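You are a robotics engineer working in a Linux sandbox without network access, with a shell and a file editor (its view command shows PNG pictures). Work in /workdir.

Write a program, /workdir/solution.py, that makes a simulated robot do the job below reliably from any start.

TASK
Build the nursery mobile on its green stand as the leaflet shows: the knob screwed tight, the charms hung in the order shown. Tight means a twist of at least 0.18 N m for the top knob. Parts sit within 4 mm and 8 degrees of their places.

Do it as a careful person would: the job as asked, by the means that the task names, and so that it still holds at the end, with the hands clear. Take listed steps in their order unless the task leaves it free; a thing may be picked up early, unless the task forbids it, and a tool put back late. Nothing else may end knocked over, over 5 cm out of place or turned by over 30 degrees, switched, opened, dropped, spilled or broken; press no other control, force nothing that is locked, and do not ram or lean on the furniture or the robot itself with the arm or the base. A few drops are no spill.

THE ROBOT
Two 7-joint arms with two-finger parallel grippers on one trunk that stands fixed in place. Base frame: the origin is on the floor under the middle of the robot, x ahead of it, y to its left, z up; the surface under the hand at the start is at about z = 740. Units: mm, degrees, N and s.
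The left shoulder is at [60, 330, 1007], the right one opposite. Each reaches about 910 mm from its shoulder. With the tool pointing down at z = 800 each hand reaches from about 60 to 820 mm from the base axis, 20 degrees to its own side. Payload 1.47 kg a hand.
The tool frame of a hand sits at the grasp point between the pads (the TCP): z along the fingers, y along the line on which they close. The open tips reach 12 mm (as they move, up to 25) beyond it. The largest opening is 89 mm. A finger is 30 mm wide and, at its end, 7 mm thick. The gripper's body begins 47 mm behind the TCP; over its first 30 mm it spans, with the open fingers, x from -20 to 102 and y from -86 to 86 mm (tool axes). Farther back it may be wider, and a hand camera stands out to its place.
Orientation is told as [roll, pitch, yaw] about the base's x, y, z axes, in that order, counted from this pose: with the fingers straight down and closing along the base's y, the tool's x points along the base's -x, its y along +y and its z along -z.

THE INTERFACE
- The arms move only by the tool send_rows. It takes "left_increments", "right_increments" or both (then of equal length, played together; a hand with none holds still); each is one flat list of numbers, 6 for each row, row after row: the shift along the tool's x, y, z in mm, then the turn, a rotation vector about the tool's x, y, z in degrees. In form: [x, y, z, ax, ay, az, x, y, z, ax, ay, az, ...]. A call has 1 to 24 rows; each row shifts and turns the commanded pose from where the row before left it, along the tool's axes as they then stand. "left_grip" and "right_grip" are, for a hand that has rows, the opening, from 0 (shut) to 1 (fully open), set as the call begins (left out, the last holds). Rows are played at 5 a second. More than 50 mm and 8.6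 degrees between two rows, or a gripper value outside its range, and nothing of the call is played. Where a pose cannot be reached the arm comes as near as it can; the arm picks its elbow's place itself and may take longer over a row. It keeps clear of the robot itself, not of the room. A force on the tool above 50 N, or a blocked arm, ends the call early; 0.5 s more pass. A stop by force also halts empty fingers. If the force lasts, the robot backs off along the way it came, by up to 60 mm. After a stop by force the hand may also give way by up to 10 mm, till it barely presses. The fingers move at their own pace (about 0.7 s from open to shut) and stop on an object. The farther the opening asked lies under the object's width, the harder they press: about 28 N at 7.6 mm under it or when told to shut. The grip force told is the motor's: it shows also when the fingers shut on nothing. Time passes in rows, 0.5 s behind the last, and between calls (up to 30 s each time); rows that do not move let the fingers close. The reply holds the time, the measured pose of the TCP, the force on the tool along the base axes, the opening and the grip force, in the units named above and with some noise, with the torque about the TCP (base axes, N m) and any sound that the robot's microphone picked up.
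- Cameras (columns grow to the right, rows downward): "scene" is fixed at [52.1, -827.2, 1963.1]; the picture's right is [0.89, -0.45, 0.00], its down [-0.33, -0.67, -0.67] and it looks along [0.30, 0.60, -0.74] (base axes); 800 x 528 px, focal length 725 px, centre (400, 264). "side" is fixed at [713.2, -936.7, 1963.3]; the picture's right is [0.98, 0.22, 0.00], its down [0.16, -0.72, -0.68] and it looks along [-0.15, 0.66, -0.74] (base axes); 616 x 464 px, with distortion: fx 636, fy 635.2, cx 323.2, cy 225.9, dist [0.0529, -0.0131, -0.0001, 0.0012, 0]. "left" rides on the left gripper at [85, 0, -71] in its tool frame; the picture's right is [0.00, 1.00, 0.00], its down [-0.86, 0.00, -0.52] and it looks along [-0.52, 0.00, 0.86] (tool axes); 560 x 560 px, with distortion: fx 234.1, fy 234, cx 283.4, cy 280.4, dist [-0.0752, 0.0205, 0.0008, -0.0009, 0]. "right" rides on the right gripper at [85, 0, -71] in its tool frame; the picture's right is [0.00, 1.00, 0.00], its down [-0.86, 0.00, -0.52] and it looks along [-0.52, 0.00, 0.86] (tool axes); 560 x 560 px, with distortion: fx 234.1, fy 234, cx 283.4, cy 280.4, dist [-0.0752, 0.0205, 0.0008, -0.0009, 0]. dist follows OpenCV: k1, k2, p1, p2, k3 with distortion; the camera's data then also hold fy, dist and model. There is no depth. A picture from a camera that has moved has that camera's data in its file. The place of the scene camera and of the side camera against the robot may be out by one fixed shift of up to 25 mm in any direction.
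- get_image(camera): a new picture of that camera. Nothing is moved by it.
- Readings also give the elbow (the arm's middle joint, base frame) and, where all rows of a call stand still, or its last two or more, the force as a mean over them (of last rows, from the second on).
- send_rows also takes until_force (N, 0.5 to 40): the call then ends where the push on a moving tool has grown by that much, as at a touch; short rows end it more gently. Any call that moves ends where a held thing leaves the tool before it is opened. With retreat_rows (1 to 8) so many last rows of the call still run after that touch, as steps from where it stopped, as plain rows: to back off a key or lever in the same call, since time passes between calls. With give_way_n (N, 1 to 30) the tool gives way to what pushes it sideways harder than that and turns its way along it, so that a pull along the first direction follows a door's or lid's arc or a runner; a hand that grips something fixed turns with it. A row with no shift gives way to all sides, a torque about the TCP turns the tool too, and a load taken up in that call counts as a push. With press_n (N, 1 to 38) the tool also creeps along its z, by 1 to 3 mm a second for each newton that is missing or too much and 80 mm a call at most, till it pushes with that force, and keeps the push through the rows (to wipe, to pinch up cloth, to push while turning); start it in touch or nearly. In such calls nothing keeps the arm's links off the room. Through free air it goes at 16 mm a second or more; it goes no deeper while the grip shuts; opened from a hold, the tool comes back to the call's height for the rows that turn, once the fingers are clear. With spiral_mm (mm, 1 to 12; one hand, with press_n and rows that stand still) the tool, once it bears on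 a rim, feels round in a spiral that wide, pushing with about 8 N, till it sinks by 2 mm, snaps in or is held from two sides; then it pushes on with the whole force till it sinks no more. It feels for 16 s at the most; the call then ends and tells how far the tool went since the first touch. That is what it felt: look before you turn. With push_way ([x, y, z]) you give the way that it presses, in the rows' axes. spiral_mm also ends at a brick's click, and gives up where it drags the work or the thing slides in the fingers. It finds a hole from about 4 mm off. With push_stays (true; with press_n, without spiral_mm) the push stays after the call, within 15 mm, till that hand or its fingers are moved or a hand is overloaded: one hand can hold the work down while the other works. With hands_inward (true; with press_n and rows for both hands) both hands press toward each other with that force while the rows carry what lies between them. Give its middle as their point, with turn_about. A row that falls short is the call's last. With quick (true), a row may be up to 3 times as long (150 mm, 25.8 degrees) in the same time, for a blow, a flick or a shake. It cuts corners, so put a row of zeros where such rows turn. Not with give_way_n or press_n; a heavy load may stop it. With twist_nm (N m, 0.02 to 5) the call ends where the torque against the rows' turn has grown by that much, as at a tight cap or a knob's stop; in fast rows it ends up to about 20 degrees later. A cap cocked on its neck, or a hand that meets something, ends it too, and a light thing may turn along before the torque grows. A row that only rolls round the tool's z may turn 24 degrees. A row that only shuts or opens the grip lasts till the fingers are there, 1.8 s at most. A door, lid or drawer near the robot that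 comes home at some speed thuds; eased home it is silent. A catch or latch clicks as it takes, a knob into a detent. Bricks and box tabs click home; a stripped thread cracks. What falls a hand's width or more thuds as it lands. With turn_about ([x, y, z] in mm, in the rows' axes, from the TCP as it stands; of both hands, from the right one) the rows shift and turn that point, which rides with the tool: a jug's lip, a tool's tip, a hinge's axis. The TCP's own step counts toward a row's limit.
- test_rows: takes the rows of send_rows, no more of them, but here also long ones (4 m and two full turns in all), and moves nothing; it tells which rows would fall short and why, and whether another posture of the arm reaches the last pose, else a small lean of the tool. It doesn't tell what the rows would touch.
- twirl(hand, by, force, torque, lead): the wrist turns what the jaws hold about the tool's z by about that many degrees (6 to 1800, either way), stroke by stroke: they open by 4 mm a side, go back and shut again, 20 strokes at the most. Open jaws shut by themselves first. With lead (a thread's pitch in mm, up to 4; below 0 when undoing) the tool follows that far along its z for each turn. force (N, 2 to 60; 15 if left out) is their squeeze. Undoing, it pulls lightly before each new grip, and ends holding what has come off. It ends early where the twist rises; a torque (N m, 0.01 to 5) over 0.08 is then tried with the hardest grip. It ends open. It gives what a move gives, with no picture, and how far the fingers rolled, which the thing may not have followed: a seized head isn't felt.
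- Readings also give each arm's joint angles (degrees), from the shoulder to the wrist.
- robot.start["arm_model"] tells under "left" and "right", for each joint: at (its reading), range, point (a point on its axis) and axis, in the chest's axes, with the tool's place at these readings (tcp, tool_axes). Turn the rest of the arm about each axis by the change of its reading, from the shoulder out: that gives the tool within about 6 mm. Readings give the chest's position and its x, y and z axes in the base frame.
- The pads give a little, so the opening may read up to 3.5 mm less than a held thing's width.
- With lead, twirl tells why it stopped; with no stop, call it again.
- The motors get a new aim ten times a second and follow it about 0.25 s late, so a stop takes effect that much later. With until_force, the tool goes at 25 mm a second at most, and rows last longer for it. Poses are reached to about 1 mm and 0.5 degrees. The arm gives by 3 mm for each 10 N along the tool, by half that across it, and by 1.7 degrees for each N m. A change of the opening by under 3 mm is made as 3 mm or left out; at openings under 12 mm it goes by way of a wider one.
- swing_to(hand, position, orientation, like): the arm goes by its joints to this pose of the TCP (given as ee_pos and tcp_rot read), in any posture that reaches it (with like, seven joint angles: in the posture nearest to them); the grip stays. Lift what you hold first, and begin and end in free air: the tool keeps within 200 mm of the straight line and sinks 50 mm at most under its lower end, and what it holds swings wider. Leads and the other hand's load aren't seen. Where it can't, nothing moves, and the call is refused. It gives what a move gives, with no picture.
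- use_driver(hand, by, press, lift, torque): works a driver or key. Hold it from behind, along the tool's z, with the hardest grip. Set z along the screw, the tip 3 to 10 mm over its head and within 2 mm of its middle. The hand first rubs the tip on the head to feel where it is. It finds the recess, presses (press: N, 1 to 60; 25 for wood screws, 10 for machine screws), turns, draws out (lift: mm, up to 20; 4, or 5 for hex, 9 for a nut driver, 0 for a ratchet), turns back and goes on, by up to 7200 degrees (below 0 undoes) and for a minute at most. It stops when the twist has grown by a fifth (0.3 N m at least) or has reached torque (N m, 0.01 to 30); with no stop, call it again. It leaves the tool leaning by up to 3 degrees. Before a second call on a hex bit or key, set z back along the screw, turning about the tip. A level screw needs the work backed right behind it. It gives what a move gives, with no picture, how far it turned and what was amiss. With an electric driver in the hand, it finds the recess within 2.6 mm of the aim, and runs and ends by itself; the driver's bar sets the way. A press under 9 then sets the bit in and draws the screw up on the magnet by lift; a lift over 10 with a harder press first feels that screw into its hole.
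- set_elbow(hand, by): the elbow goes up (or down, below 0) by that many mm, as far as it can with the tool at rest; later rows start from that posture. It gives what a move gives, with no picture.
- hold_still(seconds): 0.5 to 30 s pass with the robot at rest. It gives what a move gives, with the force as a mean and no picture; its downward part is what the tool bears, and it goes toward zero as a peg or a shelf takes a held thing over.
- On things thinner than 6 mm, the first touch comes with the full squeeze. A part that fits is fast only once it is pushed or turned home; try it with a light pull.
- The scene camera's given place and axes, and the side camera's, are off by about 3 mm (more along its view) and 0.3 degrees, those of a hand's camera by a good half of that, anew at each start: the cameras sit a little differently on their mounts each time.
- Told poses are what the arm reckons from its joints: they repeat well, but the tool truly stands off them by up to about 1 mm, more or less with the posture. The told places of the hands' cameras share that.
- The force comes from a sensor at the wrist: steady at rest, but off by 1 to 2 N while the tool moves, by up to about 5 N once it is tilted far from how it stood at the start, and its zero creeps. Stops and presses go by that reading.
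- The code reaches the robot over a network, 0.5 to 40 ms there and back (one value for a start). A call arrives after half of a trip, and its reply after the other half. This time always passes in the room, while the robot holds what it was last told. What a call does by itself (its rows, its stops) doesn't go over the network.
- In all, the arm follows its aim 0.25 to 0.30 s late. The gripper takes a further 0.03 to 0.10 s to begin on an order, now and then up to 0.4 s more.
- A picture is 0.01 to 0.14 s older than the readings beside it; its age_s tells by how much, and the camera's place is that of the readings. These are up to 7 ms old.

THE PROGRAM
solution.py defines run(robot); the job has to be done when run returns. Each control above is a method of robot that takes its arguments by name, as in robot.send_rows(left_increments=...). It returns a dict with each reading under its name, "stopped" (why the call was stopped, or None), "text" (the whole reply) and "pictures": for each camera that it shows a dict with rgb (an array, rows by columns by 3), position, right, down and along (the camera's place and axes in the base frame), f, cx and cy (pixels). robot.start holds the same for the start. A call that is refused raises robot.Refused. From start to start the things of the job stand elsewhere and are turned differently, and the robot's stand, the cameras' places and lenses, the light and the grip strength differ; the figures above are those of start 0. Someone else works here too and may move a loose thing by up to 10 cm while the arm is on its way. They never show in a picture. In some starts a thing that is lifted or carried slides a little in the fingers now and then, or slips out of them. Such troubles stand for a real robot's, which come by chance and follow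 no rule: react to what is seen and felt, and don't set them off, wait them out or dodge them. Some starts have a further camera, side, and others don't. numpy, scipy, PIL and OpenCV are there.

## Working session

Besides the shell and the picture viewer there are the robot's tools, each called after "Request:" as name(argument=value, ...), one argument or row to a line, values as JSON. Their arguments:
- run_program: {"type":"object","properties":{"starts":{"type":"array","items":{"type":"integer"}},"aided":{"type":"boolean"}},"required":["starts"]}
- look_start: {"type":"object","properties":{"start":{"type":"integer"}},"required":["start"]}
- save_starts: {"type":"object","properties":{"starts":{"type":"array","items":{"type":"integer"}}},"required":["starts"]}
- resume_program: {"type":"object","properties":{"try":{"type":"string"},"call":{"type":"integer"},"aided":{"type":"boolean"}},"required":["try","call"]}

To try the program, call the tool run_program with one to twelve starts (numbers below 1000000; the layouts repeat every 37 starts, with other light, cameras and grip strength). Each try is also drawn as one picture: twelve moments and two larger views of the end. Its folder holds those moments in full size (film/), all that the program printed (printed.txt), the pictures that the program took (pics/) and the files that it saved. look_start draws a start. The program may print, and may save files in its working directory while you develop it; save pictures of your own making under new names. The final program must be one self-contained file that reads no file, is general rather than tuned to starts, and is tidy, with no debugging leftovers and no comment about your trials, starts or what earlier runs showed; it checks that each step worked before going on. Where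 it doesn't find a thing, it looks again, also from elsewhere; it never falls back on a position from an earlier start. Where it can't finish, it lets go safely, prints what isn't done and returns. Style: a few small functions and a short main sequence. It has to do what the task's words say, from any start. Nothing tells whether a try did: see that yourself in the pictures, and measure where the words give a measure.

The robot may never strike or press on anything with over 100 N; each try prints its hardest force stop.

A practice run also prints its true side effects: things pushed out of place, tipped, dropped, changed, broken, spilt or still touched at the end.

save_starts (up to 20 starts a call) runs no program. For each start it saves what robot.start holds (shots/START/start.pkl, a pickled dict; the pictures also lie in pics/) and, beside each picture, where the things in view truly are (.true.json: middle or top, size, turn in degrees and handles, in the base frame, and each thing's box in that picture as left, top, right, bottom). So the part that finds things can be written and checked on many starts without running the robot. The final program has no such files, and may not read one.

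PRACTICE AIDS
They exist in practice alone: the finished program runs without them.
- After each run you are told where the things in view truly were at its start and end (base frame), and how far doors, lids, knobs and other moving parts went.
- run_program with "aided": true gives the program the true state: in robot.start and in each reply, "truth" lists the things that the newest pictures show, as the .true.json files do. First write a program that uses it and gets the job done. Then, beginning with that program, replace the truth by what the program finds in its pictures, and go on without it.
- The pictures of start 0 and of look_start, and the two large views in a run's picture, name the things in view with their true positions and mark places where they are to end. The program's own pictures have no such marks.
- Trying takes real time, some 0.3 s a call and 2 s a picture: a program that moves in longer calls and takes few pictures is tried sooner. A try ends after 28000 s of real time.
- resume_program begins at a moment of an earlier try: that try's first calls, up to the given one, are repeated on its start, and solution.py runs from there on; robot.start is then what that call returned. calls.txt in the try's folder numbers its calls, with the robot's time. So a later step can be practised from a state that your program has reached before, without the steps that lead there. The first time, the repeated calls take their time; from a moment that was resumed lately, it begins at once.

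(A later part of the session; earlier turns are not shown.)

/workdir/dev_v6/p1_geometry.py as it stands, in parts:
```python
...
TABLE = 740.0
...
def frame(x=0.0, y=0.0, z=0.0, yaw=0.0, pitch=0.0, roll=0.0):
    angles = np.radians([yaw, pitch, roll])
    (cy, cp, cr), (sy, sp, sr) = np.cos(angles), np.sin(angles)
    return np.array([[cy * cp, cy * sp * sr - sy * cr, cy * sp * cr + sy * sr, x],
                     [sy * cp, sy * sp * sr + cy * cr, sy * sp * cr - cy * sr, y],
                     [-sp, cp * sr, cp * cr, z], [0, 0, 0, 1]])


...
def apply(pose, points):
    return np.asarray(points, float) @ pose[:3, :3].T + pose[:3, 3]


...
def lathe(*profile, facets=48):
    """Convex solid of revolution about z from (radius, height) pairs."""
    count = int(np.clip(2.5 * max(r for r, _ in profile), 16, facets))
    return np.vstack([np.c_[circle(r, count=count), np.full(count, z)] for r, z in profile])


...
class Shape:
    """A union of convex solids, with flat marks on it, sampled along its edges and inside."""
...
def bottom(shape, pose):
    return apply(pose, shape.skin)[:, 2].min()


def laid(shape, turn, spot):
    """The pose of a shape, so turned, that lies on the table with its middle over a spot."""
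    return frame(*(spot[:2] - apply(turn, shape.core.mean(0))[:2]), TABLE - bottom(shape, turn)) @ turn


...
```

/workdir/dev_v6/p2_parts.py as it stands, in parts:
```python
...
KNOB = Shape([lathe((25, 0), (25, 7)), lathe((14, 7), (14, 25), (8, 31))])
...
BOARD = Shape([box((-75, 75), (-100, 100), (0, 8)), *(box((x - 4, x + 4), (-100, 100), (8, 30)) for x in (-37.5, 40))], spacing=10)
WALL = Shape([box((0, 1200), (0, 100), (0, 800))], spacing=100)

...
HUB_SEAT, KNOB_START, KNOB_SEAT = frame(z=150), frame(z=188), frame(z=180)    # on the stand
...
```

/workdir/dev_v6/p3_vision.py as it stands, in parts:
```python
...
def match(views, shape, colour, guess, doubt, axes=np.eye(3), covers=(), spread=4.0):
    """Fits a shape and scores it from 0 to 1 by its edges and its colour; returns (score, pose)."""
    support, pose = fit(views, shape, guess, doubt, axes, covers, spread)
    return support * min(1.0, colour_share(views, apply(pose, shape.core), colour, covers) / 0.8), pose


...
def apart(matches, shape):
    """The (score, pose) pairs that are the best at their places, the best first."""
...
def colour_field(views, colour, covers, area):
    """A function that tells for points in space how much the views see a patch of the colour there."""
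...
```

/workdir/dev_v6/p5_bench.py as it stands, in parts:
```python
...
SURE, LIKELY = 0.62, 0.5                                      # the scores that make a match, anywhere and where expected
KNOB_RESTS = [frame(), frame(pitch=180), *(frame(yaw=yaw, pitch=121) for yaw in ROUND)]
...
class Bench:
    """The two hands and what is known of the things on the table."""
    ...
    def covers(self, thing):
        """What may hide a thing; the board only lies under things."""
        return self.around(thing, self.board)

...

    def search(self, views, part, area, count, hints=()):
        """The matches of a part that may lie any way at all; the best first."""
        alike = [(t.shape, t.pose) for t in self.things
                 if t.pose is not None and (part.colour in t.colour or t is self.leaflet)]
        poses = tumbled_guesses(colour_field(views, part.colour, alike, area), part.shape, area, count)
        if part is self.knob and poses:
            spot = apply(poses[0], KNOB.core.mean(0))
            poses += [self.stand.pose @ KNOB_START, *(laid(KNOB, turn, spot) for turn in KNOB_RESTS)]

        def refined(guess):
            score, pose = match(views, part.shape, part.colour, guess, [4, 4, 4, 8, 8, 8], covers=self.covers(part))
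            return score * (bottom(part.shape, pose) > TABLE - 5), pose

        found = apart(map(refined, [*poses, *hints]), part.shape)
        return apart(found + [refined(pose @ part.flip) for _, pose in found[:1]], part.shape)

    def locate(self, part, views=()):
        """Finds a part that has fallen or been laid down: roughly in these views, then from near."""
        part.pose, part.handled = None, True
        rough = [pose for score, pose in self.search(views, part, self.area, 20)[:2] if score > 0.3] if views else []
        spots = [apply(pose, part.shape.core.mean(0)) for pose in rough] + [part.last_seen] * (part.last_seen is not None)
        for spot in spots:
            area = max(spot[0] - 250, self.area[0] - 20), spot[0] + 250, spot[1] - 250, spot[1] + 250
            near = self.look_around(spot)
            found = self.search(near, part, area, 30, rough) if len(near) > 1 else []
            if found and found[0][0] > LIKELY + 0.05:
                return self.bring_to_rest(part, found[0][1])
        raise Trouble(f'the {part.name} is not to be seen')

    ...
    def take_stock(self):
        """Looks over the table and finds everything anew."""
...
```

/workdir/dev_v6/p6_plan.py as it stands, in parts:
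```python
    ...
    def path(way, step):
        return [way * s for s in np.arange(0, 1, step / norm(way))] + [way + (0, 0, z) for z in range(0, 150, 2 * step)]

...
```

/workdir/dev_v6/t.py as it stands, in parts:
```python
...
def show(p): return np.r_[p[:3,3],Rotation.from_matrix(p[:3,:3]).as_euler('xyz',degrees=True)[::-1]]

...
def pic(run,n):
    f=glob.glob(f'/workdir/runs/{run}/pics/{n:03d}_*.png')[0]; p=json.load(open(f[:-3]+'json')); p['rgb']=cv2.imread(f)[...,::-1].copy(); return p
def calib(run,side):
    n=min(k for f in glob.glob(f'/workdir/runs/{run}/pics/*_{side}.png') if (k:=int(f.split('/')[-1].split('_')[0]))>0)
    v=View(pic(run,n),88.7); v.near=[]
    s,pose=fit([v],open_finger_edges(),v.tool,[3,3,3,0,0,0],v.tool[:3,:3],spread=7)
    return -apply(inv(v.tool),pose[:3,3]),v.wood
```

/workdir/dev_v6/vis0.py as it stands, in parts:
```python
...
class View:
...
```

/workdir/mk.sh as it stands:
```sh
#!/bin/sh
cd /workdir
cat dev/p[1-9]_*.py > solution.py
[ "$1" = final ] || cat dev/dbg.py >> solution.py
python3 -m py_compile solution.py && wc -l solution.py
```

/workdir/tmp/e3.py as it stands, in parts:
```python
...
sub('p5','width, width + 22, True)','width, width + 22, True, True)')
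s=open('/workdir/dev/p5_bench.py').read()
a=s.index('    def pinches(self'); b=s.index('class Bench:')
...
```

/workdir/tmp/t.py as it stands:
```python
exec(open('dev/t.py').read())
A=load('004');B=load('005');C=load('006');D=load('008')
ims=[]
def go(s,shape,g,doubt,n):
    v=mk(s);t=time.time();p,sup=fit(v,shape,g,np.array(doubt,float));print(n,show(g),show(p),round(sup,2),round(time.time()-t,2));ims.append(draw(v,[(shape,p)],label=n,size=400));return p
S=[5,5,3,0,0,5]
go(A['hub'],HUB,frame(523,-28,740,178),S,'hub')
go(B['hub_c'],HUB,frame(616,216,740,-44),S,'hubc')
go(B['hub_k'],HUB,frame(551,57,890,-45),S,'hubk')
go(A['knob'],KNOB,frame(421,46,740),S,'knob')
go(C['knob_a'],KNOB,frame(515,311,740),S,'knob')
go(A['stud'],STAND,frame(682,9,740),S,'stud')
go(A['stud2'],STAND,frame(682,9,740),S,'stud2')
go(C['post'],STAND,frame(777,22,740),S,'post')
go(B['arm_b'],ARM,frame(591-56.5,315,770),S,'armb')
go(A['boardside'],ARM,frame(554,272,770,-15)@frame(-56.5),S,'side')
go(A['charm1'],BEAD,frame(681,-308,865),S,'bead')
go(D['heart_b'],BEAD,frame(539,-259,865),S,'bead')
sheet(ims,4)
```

View /workdir/tmp/a.png

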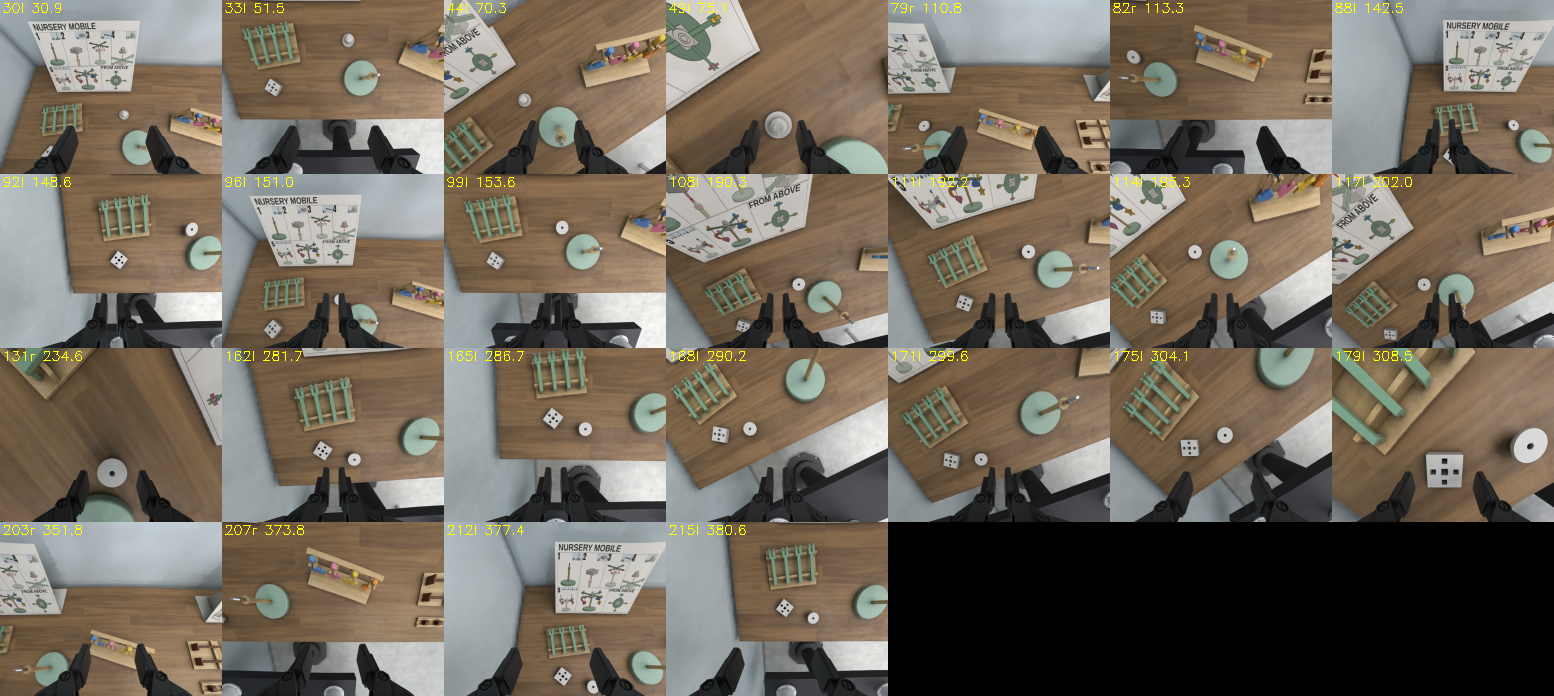

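```bash
cd /workdir && cat > tmp/m45.py <<'E'
exec(open('dev/t.py').read())
run='044_start122'; C={s:calib(run,s) for s in ('left','right')}
def V(n,o): 
    side='left' if glob.glob(f'runs/{run}/pics/{n:03d}_left.png') else 'right'; return View(pic(run,n),o,*C[side])
b=Bench(R); b.survey=lambda:[V(n,89) for n in (14,18,22,26,30,33)]; b.take_stock()
far=[V(n,65 if n<210 else 78) for n in (203,207,212,215,218,220)]; nears=[[V(n,78) for n in ns] for ns in ((228,231,234,237),(241,244,247,250))]
b.hub.pose=b.knob.pose=None
_tg=tumbled_guesses
def tumbled_guesses(*a):
    p=_tg(*a); print('  guesses at',Counter(tuple((apply(q,a[1].core.mean(0))[:2]/50).round().astype(int).tolist()) for q in p)); return p
for part in (b.hub,b.knob):
  for views,area,count in ((far,b.area,20),(nears[0],(430,800,0,500),30),(nears[1],(430,810,100,600),30)):
    t=time.time(); print(part.name,[(round(s,2),show(p).round()) for s,p in b.search(views,part,area,count)[:3]],round(time.time()-t,1))
E
python3 tmp/m45.py 2>&1 | sed 's/np.float64//g; s/array//g' | cut -c1-260
```

```text
  guesses at Counter({(10, 4): 19, (10, 5): 1})
hub [((0.33), ([ 518.,  214.,  778., -126.,   63., -160.]))] 9.7
  guesses at Counter({(11, 5): 13, (10, 4): 10, (11, 4): 5, (10, 5): 2})
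hub [((0.25), ([ 515.,  236.,  774., -108.,   76.,  -90.]))] 15.7
  guesses at Counter({(10, 4): 24, (11, 4): 6})
hub [((0.28), ([ 534.,  216.,  772.,   45.,    2., -100.]))] 15.7
  guesses at Counter({(10, 4): 15, (10, 5): 5})
knob [((0.97), ([ 525.,  224.,  772.,   42.,    4., -172.])), ((0.01), ([599., -48., 926.,  -5.,  -0.,  -3.]))] 7.2
  guesses at Counter({(10, 4): 11, (10, 5): 9, (11, 5): 6, (11, 4): 4})
knob [((0.97), ([524., 224., 771., 179.,   0., 180.])), ((0.01), ([601., -49., 928.,  -5.,  -4.,   0.]))] 9.6
  guesses at Counter({(11, 4): 23, (11, 5): 4, (10, 4): 3})
knob [((0.9), ([ 524.,  224.,  771.,  180.,   -1., -179.])), ((0.0), ([599., -48., 928.,  -5.,   0.,   0.]))] 9.4
```

```bash
cd /workdir && python3 - <<'E'
import sys; sys.path.insert(0,'dev'); from ed import sub
s=open('dev/p5_bench.py').read()
a=s.index('    def search('); b=s.index('    def locate(')
s=s[:a]+'''    def search(self, views, part, area, count, hints=()):
        """The matches of a part that may lie any way at all, the best first; patches of its colour are tried in turn."""
        def refined(guess):
            score, pose = match(views, part.shape, part.colour, guess, [4, 4, 4, 8, 8, 8], covers=self.covers(part))
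            return score * (bottom(part.shape, pose) > TABLE - 5), pose

        ruled_out = [(t.shape, t.pose) for t in self.things
                     if t.pose is not None and (part.colour in t.colour or t is self.leaflet)]
        found = apart(map(refined, hints), part.shape)
        for _ in range(3):
            poses = tumbled_guesses(colour_field(views, part.colour, ruled_out, area), part.shape, area, count)
            if not poses:
                break
            spot = apply(poses[0], part.shape.core.mean(0))
            if part is self.knob:
                poses += [self.stand.pose @ KNOB_START, *(laid(KNOB, turn, spot) for turn in KNOB_RESTS)]
            found = apart([*found, *map(refined, poses)], part.shape)
            found = apart([*found, refined(found[0][1] @ part.flip)], part.shape)
            if found[0][0] > SURE:
                break
            ruled_out.append((BALL, frame(*spot)))
        return found

'''+s[b:]
open('dev/p5_bench.py','w').write(s)
sub('p2',"WALL = Shape(","BALL = Shape([lathe((20, -42), (45, -16), (45, 16), (20, 42), facets=16)], spacing=10)\nWALL = Shape(")
E
python3 tmp/m45.py 2>&1 | sed 's/np.float64//g; s/array//g' | cut -c1-260
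```

```text
  guesses at Counter({(10, 4): 19, (10, 5): 1})
  guesses at Counter({(11, 7): 20})
hub [((1.0), ([ 567.,  352.,  763.,  143.,   -0., -179.])), ((0.33), ([ 518.,  214.,  778., -126.,   63., -160.]))] 19.0
  guesses at Counter({(11, 5): 13, (10, 4): 10, (11, 4): 5, (10, 5): 2})
  guesses at Counter({(11, 7): 30})
hub [((0.94), ([568., 352., 740., 142.,   2.,  -1.])), ((0.25), ([ 515.,  236.,  774., -108.,   76.,  -90.]))] 30.9
  guesses at Counter({(10, 4): 24, (11, 4): 6})
  guesses at Counter({(11, 7): 30})
hub [((1.0), ([567., 352., 740., -37.,  -0.,   0.])), ((0.28), ([ 534.,  216.,  772.,   45.,    2., -100.]))] 29.1
  guesses at Counter({(10, 4): 15, (10, 5): 5})
knob [((0.97), ([ 525.,  224.,  772.,   42.,    4., -172.])), ((0.01), ([599., -48., 926.,  -5.,  -0.,  -3.]))] 6.2
  guesses at Counter({(10, 4): 11, (10, 5): 9, (11, 5): 6, (11, 4): 4})
knob [((0.97), ([524., 224., 771., 179.,   0., 180.])), ((0.01), ([601., -49., 928.,  -5.,  -4.,   0.]))] 8.1
  guesses at Counter({(11, 4): 23, (11, 5): 4, (10, 4): 3})
knob [((0.9), ([ 524.,  224.,  771.,  180.,   -1., -179.])), ((0.0), ([599., -48., 928.,  -5.,   0.,   0.]))] 8.0
```

```bash
cd /workdir && ./mk.sh final && rm -rf dev_v7 && cp -r dev dev_v7
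```

```text
1722 solution.py
```

Request:
run_program(
  starts=[128,129,130,131,132,133,134,135,136,159],
)

```text
start 128: the program ran to its end; ended at 805 s after 508 calls; force stops 0; side effects: none; picture: runs/045_start128/film.png
truly, at the start (base frame, mm): mobile stand middle [615.0, 27.0, 835.0], turned -107.0 degrees; mobile hub middle [541.0, 384.0, 751.0], turned -147.0 degrees; mobile arm middle [693.0, 508.0, 766.0], turned -1.0 degrees; mobile arm middle [693.0, 458.0, 766.0], turned -1.0 degrees; mobile arm middle [692.0, 408.0, 766.0], turned -1.0 degrees; mobile arm middle [692.0, 358.0, 766.0], turned -1.0 degrees; star charm middle [587.0, -270.0, 828.0], turned -107.0 degrees; cloud charm middle [626.0, -143.0, 832.0], turned -107.0 degrees; moon charm middle [567.0, -332.0, 827.0], turned -107.0 degrees; heart charm middle [606.0, -206.0, 827.0], turned -107.0 degrees; top knob middle [795.0, 143.0, 756.0], turned 89.0 degrees; charm stand middle [587.0, -235.0, 804.0], turned 163.0 degrees
truly, at the end (base frame, mm): mobile stand middle [535.0, 80.0, 835.0], turned -110.0 degrees; mobile hub middle [535.0, 80.0, 901.0], turned 111.0 degrees; mobile arm middle [508.0, 150.0, 908.0], turned 112.0 degrees; mobile arm middle [605.0, 106.0, 908.0], turned 21.0 degrees; mobile arm middle [465.0, 53.0, 908.0], turned -159.0 degrees; mobile arm middle [562.0, 10.0, 908.0], turned -68.0 degrees; star charm middle [579.0, -32.0, 883.0], turned -69.0 degrees; cloud charm middle [648.0, 122.0, 887.0], turned -69.0 degrees; moon charm middle [491.0, 194.0, 882.0], turned -72.0 degrees; heart charm middle [422.0, 37.0, 882.0], turned -69.0 degrees; top knob middle [535.0, 80.0, 935.0], turned 154.0 degrees

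start 129: the program ran to its end; ended at 858 s after 523 calls; force stops 0; side effects: none; picture: runs/045_start129/film.png
truly, at the start (base frame, mm): mobile stand middle [745.0, 198.0, 835.0], turned 162.0 degrees; mobile hub middle [757.0, 635.0, 751.0], turned -17.0 degrees; mobile arm middle [729.0, 509.0, 766.0], turned -2.0 degrees; mobile arm middle [727.0, 459.0, 766.0], turned -2.0 degrees; mobile arm middle [725.0, 409.0, 766.0], turned -2.0 degrees; mobile arm middle [723.0, 359.0, 766.0], turned -2.0 degrees; star charm middle [607.0, -241.0, 828.0], turned -69.0 degrees; cloud charm middle [560.0, -118.0, 832.0], turned -69.0 degrees; moon charm middle [631.0, -302.0, 827.0], turned -69.0 degrees; heart charm middle [584.0, -179.0, 827.0], turned -69.0 degrees; top knob middle [543.0, 147.0, 756.0], turned -114.0 degrees; charm stand middle [586.0, -214.0, 804.0], turned -159.0 degrees
truly, at the end (base frame, mm): mobile stand middle [640.0, 140.0, 835.0], turned 162.0 degrees; mobile hub middle [640.0, 139.0, 901.0], turned -149.0 degrees; mobile arm middle [704.0, 178.0, 908.0], turned 32.0 degrees; mobile arm middle [603.0, 204.0, 908.0], turned 120.0 degrees; mobile arm middle [678.0, 75.0, 908.0], turned -59.0 degrees; mobile arm middle [577.0, 100.0, 908.0], turned -148.0 degrees; star charm middle [701.0, 35.0, 883.0], turned -60.0 degrees; cloud charm middle [743.0, 202.0, 887.0], turned -59.0 degrees; moon charm middle [580.0, 243.0, 882.0], turned -58.0 degrees; heart charm middle [538.0, 76.0, 882.0], turned -59.0 degrees; top knob middle [640.0, 140.0, 935.0], turned -68.0 degrees; end knob middle [560.0, -626.0, 761.0], turned 28.0 degrees

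start 130: the program ran to its end; ended at 823 s after 493 calls; force stops 0; side effects: none; picture: runs/045_start130/film.png
truly, at the start (base frame, mm): mobile stand middle [548.0, -71.0, 835.0], turned -54.0 degrees; mobile hub middle [433.0, 364.0, 751.0], turned 87.0 degrees; mobile arm middle [581.0, 392.0, 766.0], turned 1.0 degrees; mobile arm middle [582.0, 342.0, 766.0], turned 1.0 degrees; mobile arm middle [582.0, 292.0, 766.0], turned 1.0 degrees; mobile arm middle [583.0, 242.0, 766.0], turned 1.0 degrees; star charm middle [695.0, -398.0, 828.0], turned -72.0 degrees; cloud charm middle [653.0, -273.0, 832.0], turned -72.0 degrees; moon charm middle [716.0, -461.0, 827.0], turned -72.0 degrees; heart charm middle [674.0, -336.0, 827.0], turned -72.0 degrees; top knob middle [613.0, 130.0, 756.0], turned -20.0 degrees; charm stand middle [675.0, -370.0, 804.0], turned -162.0 degrees; parts board middle [584.0, 317.0, 755.0], turned -89.0 degrees
truly, at the end (base frame, mm): mobile stand middle [549.0, -71.0, 835.0], turned -56.0 degrees; mobile hub middle [549.0, -70.0, 901.0], turned 7.0 degrees; mobile arm middle [540.0, 4.0, 909.0], turned 97.0 degrees; mobile arm middle [623.0, -61.0, 908.0], turned 7.0 degrees; mobile arm middle [475.0, -80.0, 908.0], turned -172.0 degrees; mobile arm middle [558.0, -145.0, 908.0], turned -83.0 degrees; star charm middle [562.0, -190.0, 883.0], turned -83.0 degrees; cloud charm middle [667.0, -56.0, 887.0], turned -82.0 degrees; moon charm middle [535.0, 48.0, 882.0], turned -84.0 degrees; heart charm middle [429.0, -87.0, 882.0], turned -83.0 degrees; top knob middle [549.0, -71.0, 935.0], turned 26.0 degrees
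the arm has slipped out of the fingers

start 131: the program ran to its end; ended at 756 s after 442 calls; force stops 0; side effects: none; picture: runs/045_start131/film.png
truly, at the start (base frame, mm): mobile stand middle [653.0, 65.0, 835.0], turned 55.0 degrees; mobile hub middle [466.0, -113.0, 751.0], turned -87.0 degrees; mobile arm middle [705.0, 425.0, 766.0], turned -5.0 degrees; mobile arm middle [701.0, 375.0, 766.0], turned -5.0 degrees; mobile arm middle [696.0, 325.0, 766.0], turned -5.0 degrees; mobile arm middle [692.0, 275.0, 766.0], turned -5.0 degrees; star charm middle [532.0, -347.0, 828.0], turned -88.0 degrees; cloud charm middle [526.0, -215.0, 832.0], turned -88.0 degrees; moon charm middle [534.0, -413.0, 827.0], turned -88.0 degrees; heart charm middle [529.0, -281.0, 827.0], turned -88.0 degrees; top knob middle [486.0, 283.0, 756.0], turned -91.0 degrees; charm stand middle [520.0, -315.0, 804.0], turned -178.0 degrees
truly, at the end (base frame, mm): mobile stand middle [652.0, 65.0, 835.0], turned 54.0 degrees; mobile hub middle [652.0, 65.0, 901.0], turned -66.0 degrees; mobile arm middle [623.0, 134.0, 908.0], turned 113.0 degrees; mobile arm middle [720.0, 95.0, 908.0], turned 24.0 degrees; mobile arm middle [584.0, 34.0, 908.0], turned -156.0 degrees; mobile arm middle [682.0, -4.0, 908.0], turned -66.0 degrees; star charm middle [701.0, -46.0, 883.0], turned -67.0 degrees; cloud charm middle [762.0, 114.0, 887.0], turned -66.0 degrees; moon charm middle [605.0, 175.0, 882.0], turned -64.0 degrees; heart charm middle [543.0, 16.0, 882.0], turned -66.0 degrees; top knob middle [652.0, 65.0, 935.0], turned -60.0 degrees; charm stand middle [520.0, -315.0, 804.0], turned -178.0 degrees

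start 132: the program ran to its end; ended at 941 s after 550 calls; force stops 0; side effects: none; picture: runs/045_start132/film.png
truly, at the start (base frame, mm): mobile stand middle [580.0, 30.0, 835.0], turned -131.0 degrees; mobile hub middle [639.0, 223.0, 751.0], turned 63.0 degrees; mobile arm middle [627.0, 455.0, 766.0], turned 3.0 degrees; mobile arm middle [629.0, 405.0, 766.0], turned 3.0 degrees; mobile arm middle [632.0, 355.0, 766.0], turned 3.0 degrees; mobile arm middle [634.0, 305.0, 766.0], turned 3.0 degrees; star charm middle [670.0, -267.0, 828.0], turned -78.0 degrees; cloud charm middle [643.0, -138.0, 832.0], turned -78.0 degrees; moon charm middle [683.0, -332.0, 827.0], turned -78.0 degrees; heart charm middle [656.0, -203.0, 827.0], turned -78.0 degrees; top knob middle [485.0, 377.0, 756.0], turned 83.0 degrees; charm stand middle [653.0, -237.0, 804.0], turned -168.0 degrees
truly, at the end (base frame, mm): mobile stand middle [531.0, 59.0, 835.0], turned -133.0 degrees; mobile hub middle [531.0, 59.0, 901.0], turned 19.0 degrees; mobile arm middle [506.0, 130.0, 908.0], turned 109.0 degrees; mobile arm middle [601.0, 85.0, 908.0], turned 21.0 degrees; mobile arm middle [460.0, 35.0, 908.0], turned -160.0 degrees; mobile arm middle [555.0, -11.0, 908.0], turned -70.0 degrees; star charm middle [572.0, -54.0, 883.0], turned -70.0 degrees; cloud charm middle [645.0, 101.0, 887.0], turned -66.0 degrees; moon charm middle [490.0, 174.0, 882.0], turned -71.0 degrees; heart charm middle [418.0, 20.0, 882.0], turned -70.0 degrees; top knob middle [531.0, 59.0, 935.0], turned 112.0 degrees; end knob middle [510.0, -676.0, 761.0], turned 28.0 degrees
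the arm has slipped out of the fingers
the knob has slipped out of the fingers

start 133: the program ran to its end; ended at 1008 s after 572 calls; force stops 0; side effects: none; picture: runs/045_start133/film.png
truly, at the start (base frame, mm): mobile stand middle [612.0, -19.0, 835.0], turned -106.0 degrees; mobile hub middle [613.0, 174.0, 751.0], turned 15.0 degrees; mobile arm middle [640.0, 407.0, 766.0], turned 2.0 degrees; mobile arm middle [642.0, 357.0, 766.0], turned 2.0 degrees; mobile arm middle [643.0, 307.0, 766.0], turned 2.0 degrees; mobile arm middle [645.0, 257.0, 766.0], turned 2.0 degrees; star charm middle [691.0, -336.0, 828.0], turned -115.0 degrees; cloud charm middle [746.0, -217.0, 832.0], turned -115.0 degrees; moon charm middle [663.0, -396.0, 827.0], turned -115.0 degrees; heart charm middle [719.0, -277.0, 827.0], turned -115.0 degrees; top knob middle [516.0, 160.0, 756.0], turned -124.0 degrees; charm stand middle [696.0, -302.0, 804.0], turned 155.0 degrees; parts board middle [644.0, 332.0, 755.0], turned -88.0 degrees
truly, at the end (base frame, mm): mobile stand middle [615.0, -25.0, 835.0], turned -111.0 degrees; mobile hub middle [615.0, -25.0, 901.0], turned 100.0 degrees; mobile arm middle [601.0, 49.0, 908.0], turned 101.0 degrees; mobile arm middle [688.0, -11.0, 908.0], turned 10.0 degrees; mobile arm middle [541.0, -39.0, 908.0], turned -169.0 degrees; mobile arm middle [629.0, -98.0, 908.0], turned -79.0 degrees; star charm middle [638.0, -143.0, 883.0], turned -77.0 degrees; cloud charm middle [734.0, -2.0, 887.0], turned -79.0 degrees; moon charm middle [593.0, 95.0, 882.0], turned -79.0 degrees; heart charm middle [497.0, -47.0, 882.0], turned -80.0 degrees; top knob middle [615.0, -25.0, 935.0], turned -76.0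 degrees
the hub has slipped out of the fingers
the left hand met something on its way

start 134: the program ran to its end; ended at 1100 s after 643 calls; force stops 0; side effects: none; picture: runs/045_start134/film.png
truly, at the start (base frame, mm): mobile stand middle [541.0, -54.0, 835.0], turned -140.0 degrees; mobile hub middle [584.0, 125.0, 751.0], turned -110.0 degrees; mobile arm middle [584.0, 395.0, 766.0], turned -12.0 degrees; mobile arm middle [574.0, 346.0, 766.0], turned -12.0 degrees; mobile arm middle [563.0, 297.0, 766.0], turned -12.0 degrees; mobile arm middle [553.0, 248.0, 766.0], turned -12.0 degrees; star charm middle [622.0, -392.0, 828.0], turned -89.0 degrees; cloud charm middle [620.0, -260.0, 832.0], turned -89.0 degrees; moon charm middle [623.0, -457.0, 827.0], turned -89.0 degrees; heart charm middle [621.0, -326.0, 827.0], turned -89.0 degrees; top knob middle [703.0, -35.0, 756.0], turned -135.0 degrees; parts board middle [570.0, 321.0, 755.0], turned -102.0 degrees; charm stand middle [611.0, -359.0, 804.0], turned -179.0 degrees
truly, at the end (base frame, mm): mobile stand middle [540.0, -55.0, 835.0], turned -144.0 degrees; mobile hub middle [539.0, -55.0, 901.0], turned -176.0 degrees; mobile arm middle [534.0, 20.0, 908.0], turned 94.0 degrees; mobile arm middle [614.0, -49.0, 908.0], turned 5.0 degrees; mobile arm middle [465.0, -60.0, 908.0], turned -176.0 degrees; mobile arm middle [544.0, -130.0, 908.0], turned -86.0 degrees; star charm middle [547.0, -173.0, 883.0], turned -86.0 degrees; cloud charm middle [657.0, -45.0, 887.0], turned -85.0 degrees; moon charm middle [531.0, 67.0, 882.0], turned -86.0 degrees; heart charm middle [419.0, -63.0, 882.0], turned -88.0 degrees; top knob middle [540.0, -55.0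, 935.0], turned -143.0 degrees; parts board middle [570.0, 321.0, 755.0], turned -102.0 degrees; charm stand middle [611.0, -359.0, 804.0], turned -179.0 degrees
the arm has slipped out of the fingers
the arm has slipped out of the fingers

start 135: the program ran to its end; ended at 751 s after 435 calls; force stops 0; side effects: none; picture: runs/045_start135/film.png
truly, at the start (base frame, mm): mobile stand middle [656.0, 77.0, 835.0], turned 3.0 degrees; mobile hub middle [617.0, 274.0, 751.0], turned 74.0 degrees; mobile arm middle [705.0, 516.0, 766.0], turned -2.0 degrees; mobile arm middle [703.0, 466.0, 766.0], turned -2.0 degrees; mobile arm middle [701.0, 416.0, 766.0], turned -2.0 degrees; mobile arm middle [699.0, 366.0, 766.0], turned -2.0 degrees; star charm middle [569.0, -283.0, 828.0], turned -94.0 degrees; cloud charm middle [577.0, -151.0, 832.0], turned -94.0 degrees; moon charm middle [564.0, -348.0, 827.0], turned -94.0 degrees; heart charm middle [573.0, -217.0, 827.0], turned -94.0 degrees; top knob middle [539.0, 475.0, 756.0], turned -138.0 degrees; charm stand middle [561.0, -249.0, 804.0], turned 176.0 degrees
truly, at the end (base frame, mm): mobile stand middle [655.0, 76.0, 835.0], turned 2.0 degrees; mobile hub middle [656.0, 76.0, 901.0], turned 27.0 degrees; mobile arm middle [621.0, 142.0, 908.0], turned 118.0 degrees; mobile arm middle [722.0, 110.0, 908.0], turned 28.0 degrees; mobile arm middle [590.0, 40.0, 908.0], turned -152.0 degrees; mobile arm middle [691.0, 9.0, 908.0], turned -62.0 degrees; star charm middle [713.0, -32.0, 883.0], turned -63.0 degrees; cloud charm middle [764.0, 132.0, 887.0], turned -65.0 degrees; moon charm middle [601.0, 182.0, 882.0], turned -62.0 degrees; heart charm middle [550.0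, 19.0, 882.0], turned -62.0 degrees; top knob middle [655.0, 76.0, 935.0], turned -132.0 degrees

start 136: the program ran to its end; ended at 1043 s after 645 calls; force stops 0; side effects: none; picture: runs/045_start136/film.png
truly, at the start (base frame, mm): mobile stand middle [742.0, 8.0, 835.0], turned -36.0 degrees; mobile hub middle [502.0, 221.0, 751.0], turned -173.0 degrees; mobile arm middle [641.0, 345.0, 766.0], turned 5.0 degrees; mobile arm middle [645.0, 295.0, 766.0], turned 5.0 degrees; mobile arm middle [650.0, 245.0, 766.0], turned 5.0 degrees; mobile arm middle [654.0, 195.0, 766.0], turned 5.0 degrees; star charm middle [728.0, -300.0, 828.0], turned -96.0 degrees; cloud charm middle [742.0, -169.0, 832.0], turned -96.0 degrees; moon charm middle [720.0, -365.0, 827.0], turned -96.0 degrees; heart charm middle [735.0, -234.0, 827.0], turned -96.0 degrees; top knob middle [593.0, 470.0, 756.0], turned -160.0 degrees; parts board middle [649.0, 270.0, 755.0], turned -85.0 degrees
truly, at the end (base frame, mm): mobile stand middle [574.0, 1.0, 835.0], turned -36.0 degrees; mobile hub middle [573.0, 0.0, 901.0], turned 100.0 degrees; mobile arm middle [559.0, 74.0, 908.0], turned 101.0 degrees; mobile arm middle [647.0, 14.0, 908.0], turned 11.0 degrees; mobile arm middle [500.0, -13.0, 908.0], turned -170.0 degrees; mobile arm middle [587.0, -73.0, 908.0], turned -79.0 degrees; star charm middle [596.0, -117.0, 883.0], turned -82.0 degrees; cloud charm middle [692.0, 22.0, 887.0], turned -78.0 degrees; moon charm middle [550.0, 120.0, 882.0], turned -75.0 degrees; heart charm middle [455.0, -21.0, 882.0], turned -78.0 degrees; top knob middle [574.0, 1.0, 935.0], turned -125.0 degrees
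the knob has slipped out of the fingers
the thread of the knob has not caught
the knob has slipped out of the fingers

start 159: the program ran to its end; ended at 896 s after 524 calls; force stops 0; side effects: none; picture: runs/045_start159/film.png
truly, at the start (base frame, mm): mobile stand middle [599.0, -49.0, 835.0], turned 154.0 degrees; mobile hub middle [565.0, 348.0, 751.0], turned -37.0 degrees; mobile arm middle [721.0, 398.0, 766.0], turned 7.0 degrees; mobile arm middle [728.0, 348.0, 766.0], turned 7.0 degrees; mobile arm middle [734.0, 299.0, 766.0], turned 7.0 degrees; mobile arm middle [741.0, 249.0, 766.0], turned 7.0 degrees; star charm middle [671.0, -391.0, 828.0], turned -108.0 degrees; cloud charm middle [712.0, -265.0, 832.0], turned -108.0 degrees; moon charm middle [651.0, -453.0, 827.0], turned -108.0 degrees; heart charm middle [692.0, -328.0, 827.0], turned -108.0 degrees; top knob middle [754.0, 9.0, 756.0], turned -89.0 degrees; charm stand middle [672.0, -356.0, 804.0], turned 162.0 degrees; parts board middle [732.0, 324.0, 755.0], turned -83.0 degrees
truly, at the end (base frame, mm): mobile stand middle [598.0, -50.0, 835.0], turned 153.0 degrees; mobile hub middle [599.0, -50.0, 901.0], turned -75.0 degrees; mobile arm middle [579.0, 22.0, 908.0], turned 106.0 degrees; mobile arm middle [671.0, -31.0, 908.0], turned 15.0 degrees; mobile arm middle [526.0, -69.0, 908.0], turned -165.0 degrees; mobile arm middle [618.0, -122.0, 908.0], turned -75.0 degrees; star charm middle [629.0, -166.0, 883.0], turned -71.0 degrees; cloud charm middle [713.0, -20.0, 887.0], turned -74.0 degrees; moon charm middle [566.0, 66.0, 882.0], turned -74.0 degrees; heart charm middle [483.0, -81.0, 882.0], turned -77.0 degrees; top knob middle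 [598.0, -50.0, 935.0], turned -25.0 degrees
```

```bash
cd /workdir && cat > tmp/m46.py <<'E'
import numpy as np
# stand, hub, 4 arms, star, cloud, moon, heart, knob  (x, y, yaw) from the run's report
D={128:"535 80 0;535 80 111;508 150 112;605 106 21;465 53 -159;562 10 -68;579 -32 -69;648 122 -69;491 194 -72;422 37 -69;535 80 0",
129:"640 140 0;640 139 -149;704 178 32;603 204 120;678 75 -59;577 100 -148;701 35 -60;743 202 -59;580 243 -58;538 76 -59;640 140 0",
130:"549 -71 0;549 -70 7;540 4 97;623 -61 7;475 -80 -172;558 -145 -83;562 -190 -83;667 -56 -82;535 48 -84;429 -87 -83;549 -71 0",
131:"652 65 0;652 65 -66;623 134 113;720 95 24;584 34 -156;682 -4 -66;701 -46 -67;762 114 -66;605 175 -64;543 16 -66;652 65 0",
132:"531 59 0;531 59 19;506 130 109;601 85 21;460 35 -160;555 -11 -70;572 -54 -70;645 101 -66;490 174 -71;418 20 -70;531 59 0",
133:"615 -25 0;615 -25 100;601 49 101;688 -11 10;541 -39 -169;629 -98 -79;638 -143 -77;734 -2 -79;593 95 -79;497 -47 -80;615 -25 0",
134:"540 -55 0;539 -55 -176;534 20 94;614 -49 5;465 -60 -176;544 -130 -86;547 -173 -86;657 -45 -85;531 67 -86;419 -63 -88;540 -55 0",
135:"655 76 0;656 76 27;621 142 118;722 110 28;590 40 -152;691 9 -62;713 -32 -63;764 132 -65;601 182 -62;550 19 -62;655 76 0",
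136:"574 1 0;573 0 100;559 74 101;647 14 11;500 -13 -170;587 -73 -79;596 -117 -82;692 22 -78;550 120 -75;455 -21 -78;574 1 0",
159:"598 -50 0;599 -50 -75;579 22 106;671 -31 15;526 -69 -165;618 -122 -75;629 -166 -71;713 -20 -74;566 66 -74;483 -81 -77;598 -50 0"}
w=lambda a,p:(a+p/2)%p-p/2
for s,t in D.items():
    P=np.array([r.split() for r in t.split(';')],float); h=P[1]
    def off(p,r):
        b=np.degrees(np.arctan2(*(p-h)[1::-1])); b=np.radians(b-w(b-h[2],90)); return np.hypot(*(p[:2]-h[:2]-r*np.array([np.cos(b),np.sin(b)])))
    B=[np.degrees(np.arctan2(*(p-h)[1::-1])) for p in P[[9,8,7,6]]]
    print(s,'hub %.1f knob %.1f | arms %.1f mm %d deg | charms %.1f mm %d deg | order'%(np.hypot(*(h-P[0])[:2]),np.hypot(*(P[10]-P[0])[:2]),max(off(p,74.5) for p in P[2:6]),max(abs(w(P[2:6,2]-h[2],90))),max(off(p,120) for p in P[6:10]),max(abs(w(P[6:10,2]-h[2],90)))),w(np.diff(B),360).round())
E
python3 tmp/m46.py; grep -l "not done" runs/045_*/printed.txt; cmp solution.py runs/045_start159/solution.py && echo "solution.py is the tested file"; grep -nE "open\(|pickle|truth|_log|imwrite|sleep" solution.py
```

```text
128 hub 0.0 knob 0.0 | arms 0.8 mm 1 deg | charms 2.2 mm 3 deg | order [-90. -91. -89.]
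129 hub 1.0 knob 0.0 | arms 1.8 mm 1 deg | charms 2.1 mm 1 deg | order [-92. -89. -91.]
130 hub 1.0 knob 0.0 | arms 1.1 mm 1 deg | charms 2.5 mm 1 deg | order [-91. -90. -91.]
131 hub 0.0 knob 0.0 | arms 1.6 mm 1 deg | charms 1.8 mm 2 deg | order [-91. -89. -90.]
132 hub 0.0 knob 0.0 | arms 1.8 mm 2 deg | charms 3.0 mm 5 deg | order [-89. -89. -90.]
133 hub 0.0 knob 0.0 | arms 1.2 mm 1 deg | charms 2.3 mm 3 deg | order [-90. -89. -90.]
134 hub 1.0 knob 0.0 | arms 1.1 mm 1 deg | charms 2.4 mm 2 deg | order [-90. -89. -91.]
135 hub 1.0 knob 0.0 | arms 2.2 mm 1 deg | charms 2.7 mm 2 deg | order [-91. -90. -90.]
136 hub 1.4 knob 0.0 | arms 1.2 mm 1 deg | charms 2.8 mm 5 deg | order [-89. -90. -89.]
159 hub 1.0 knob 0.0 | arms 1.1 mm 1 deg | charms 2.2 mm 4 deg | order [-89. -91. -90.]
solution.py is the tested file
```

View /workdir/runs/045_start133/film.png

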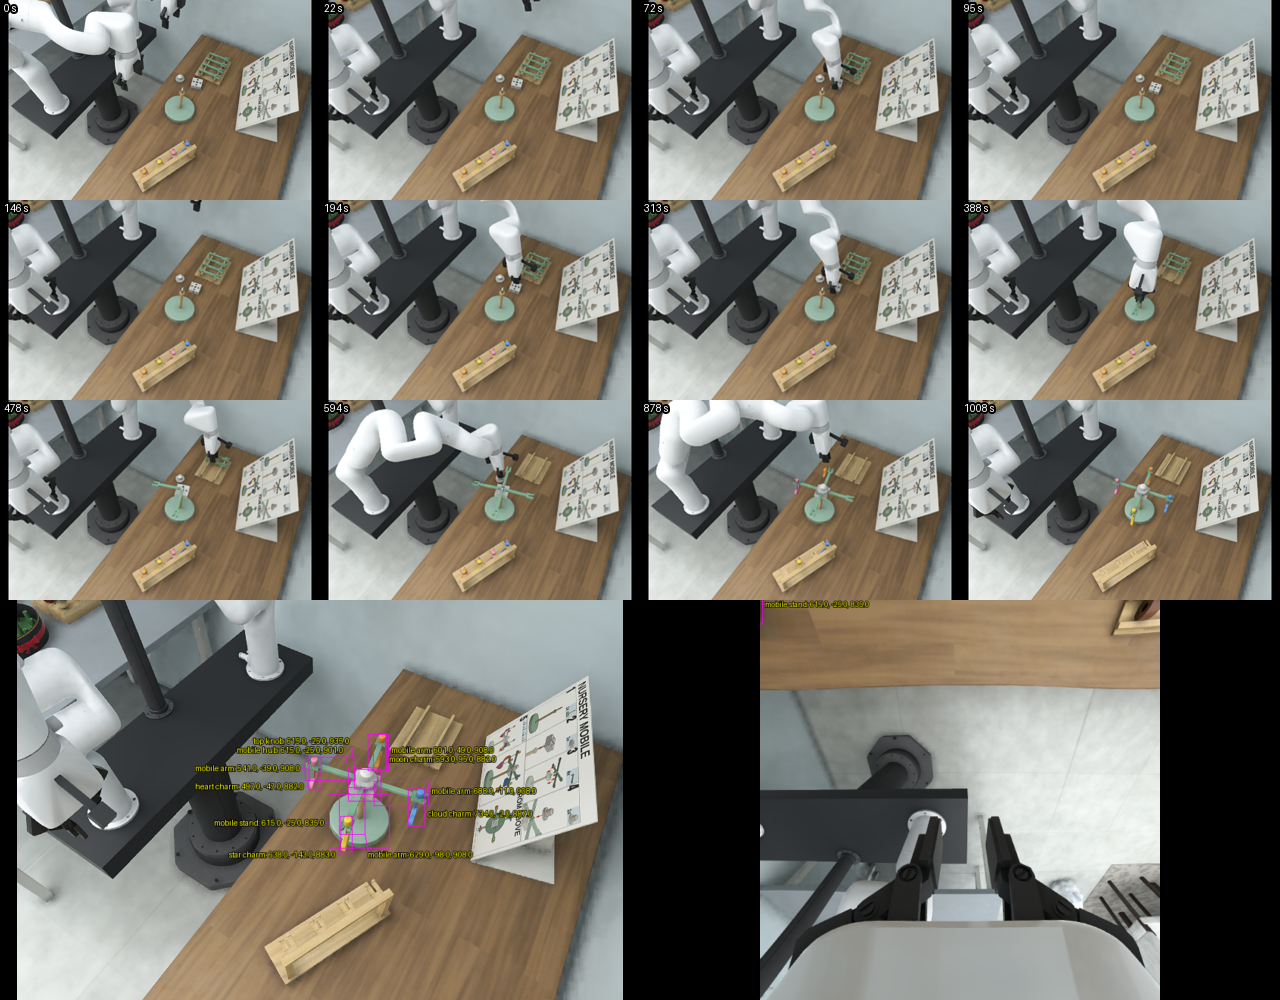

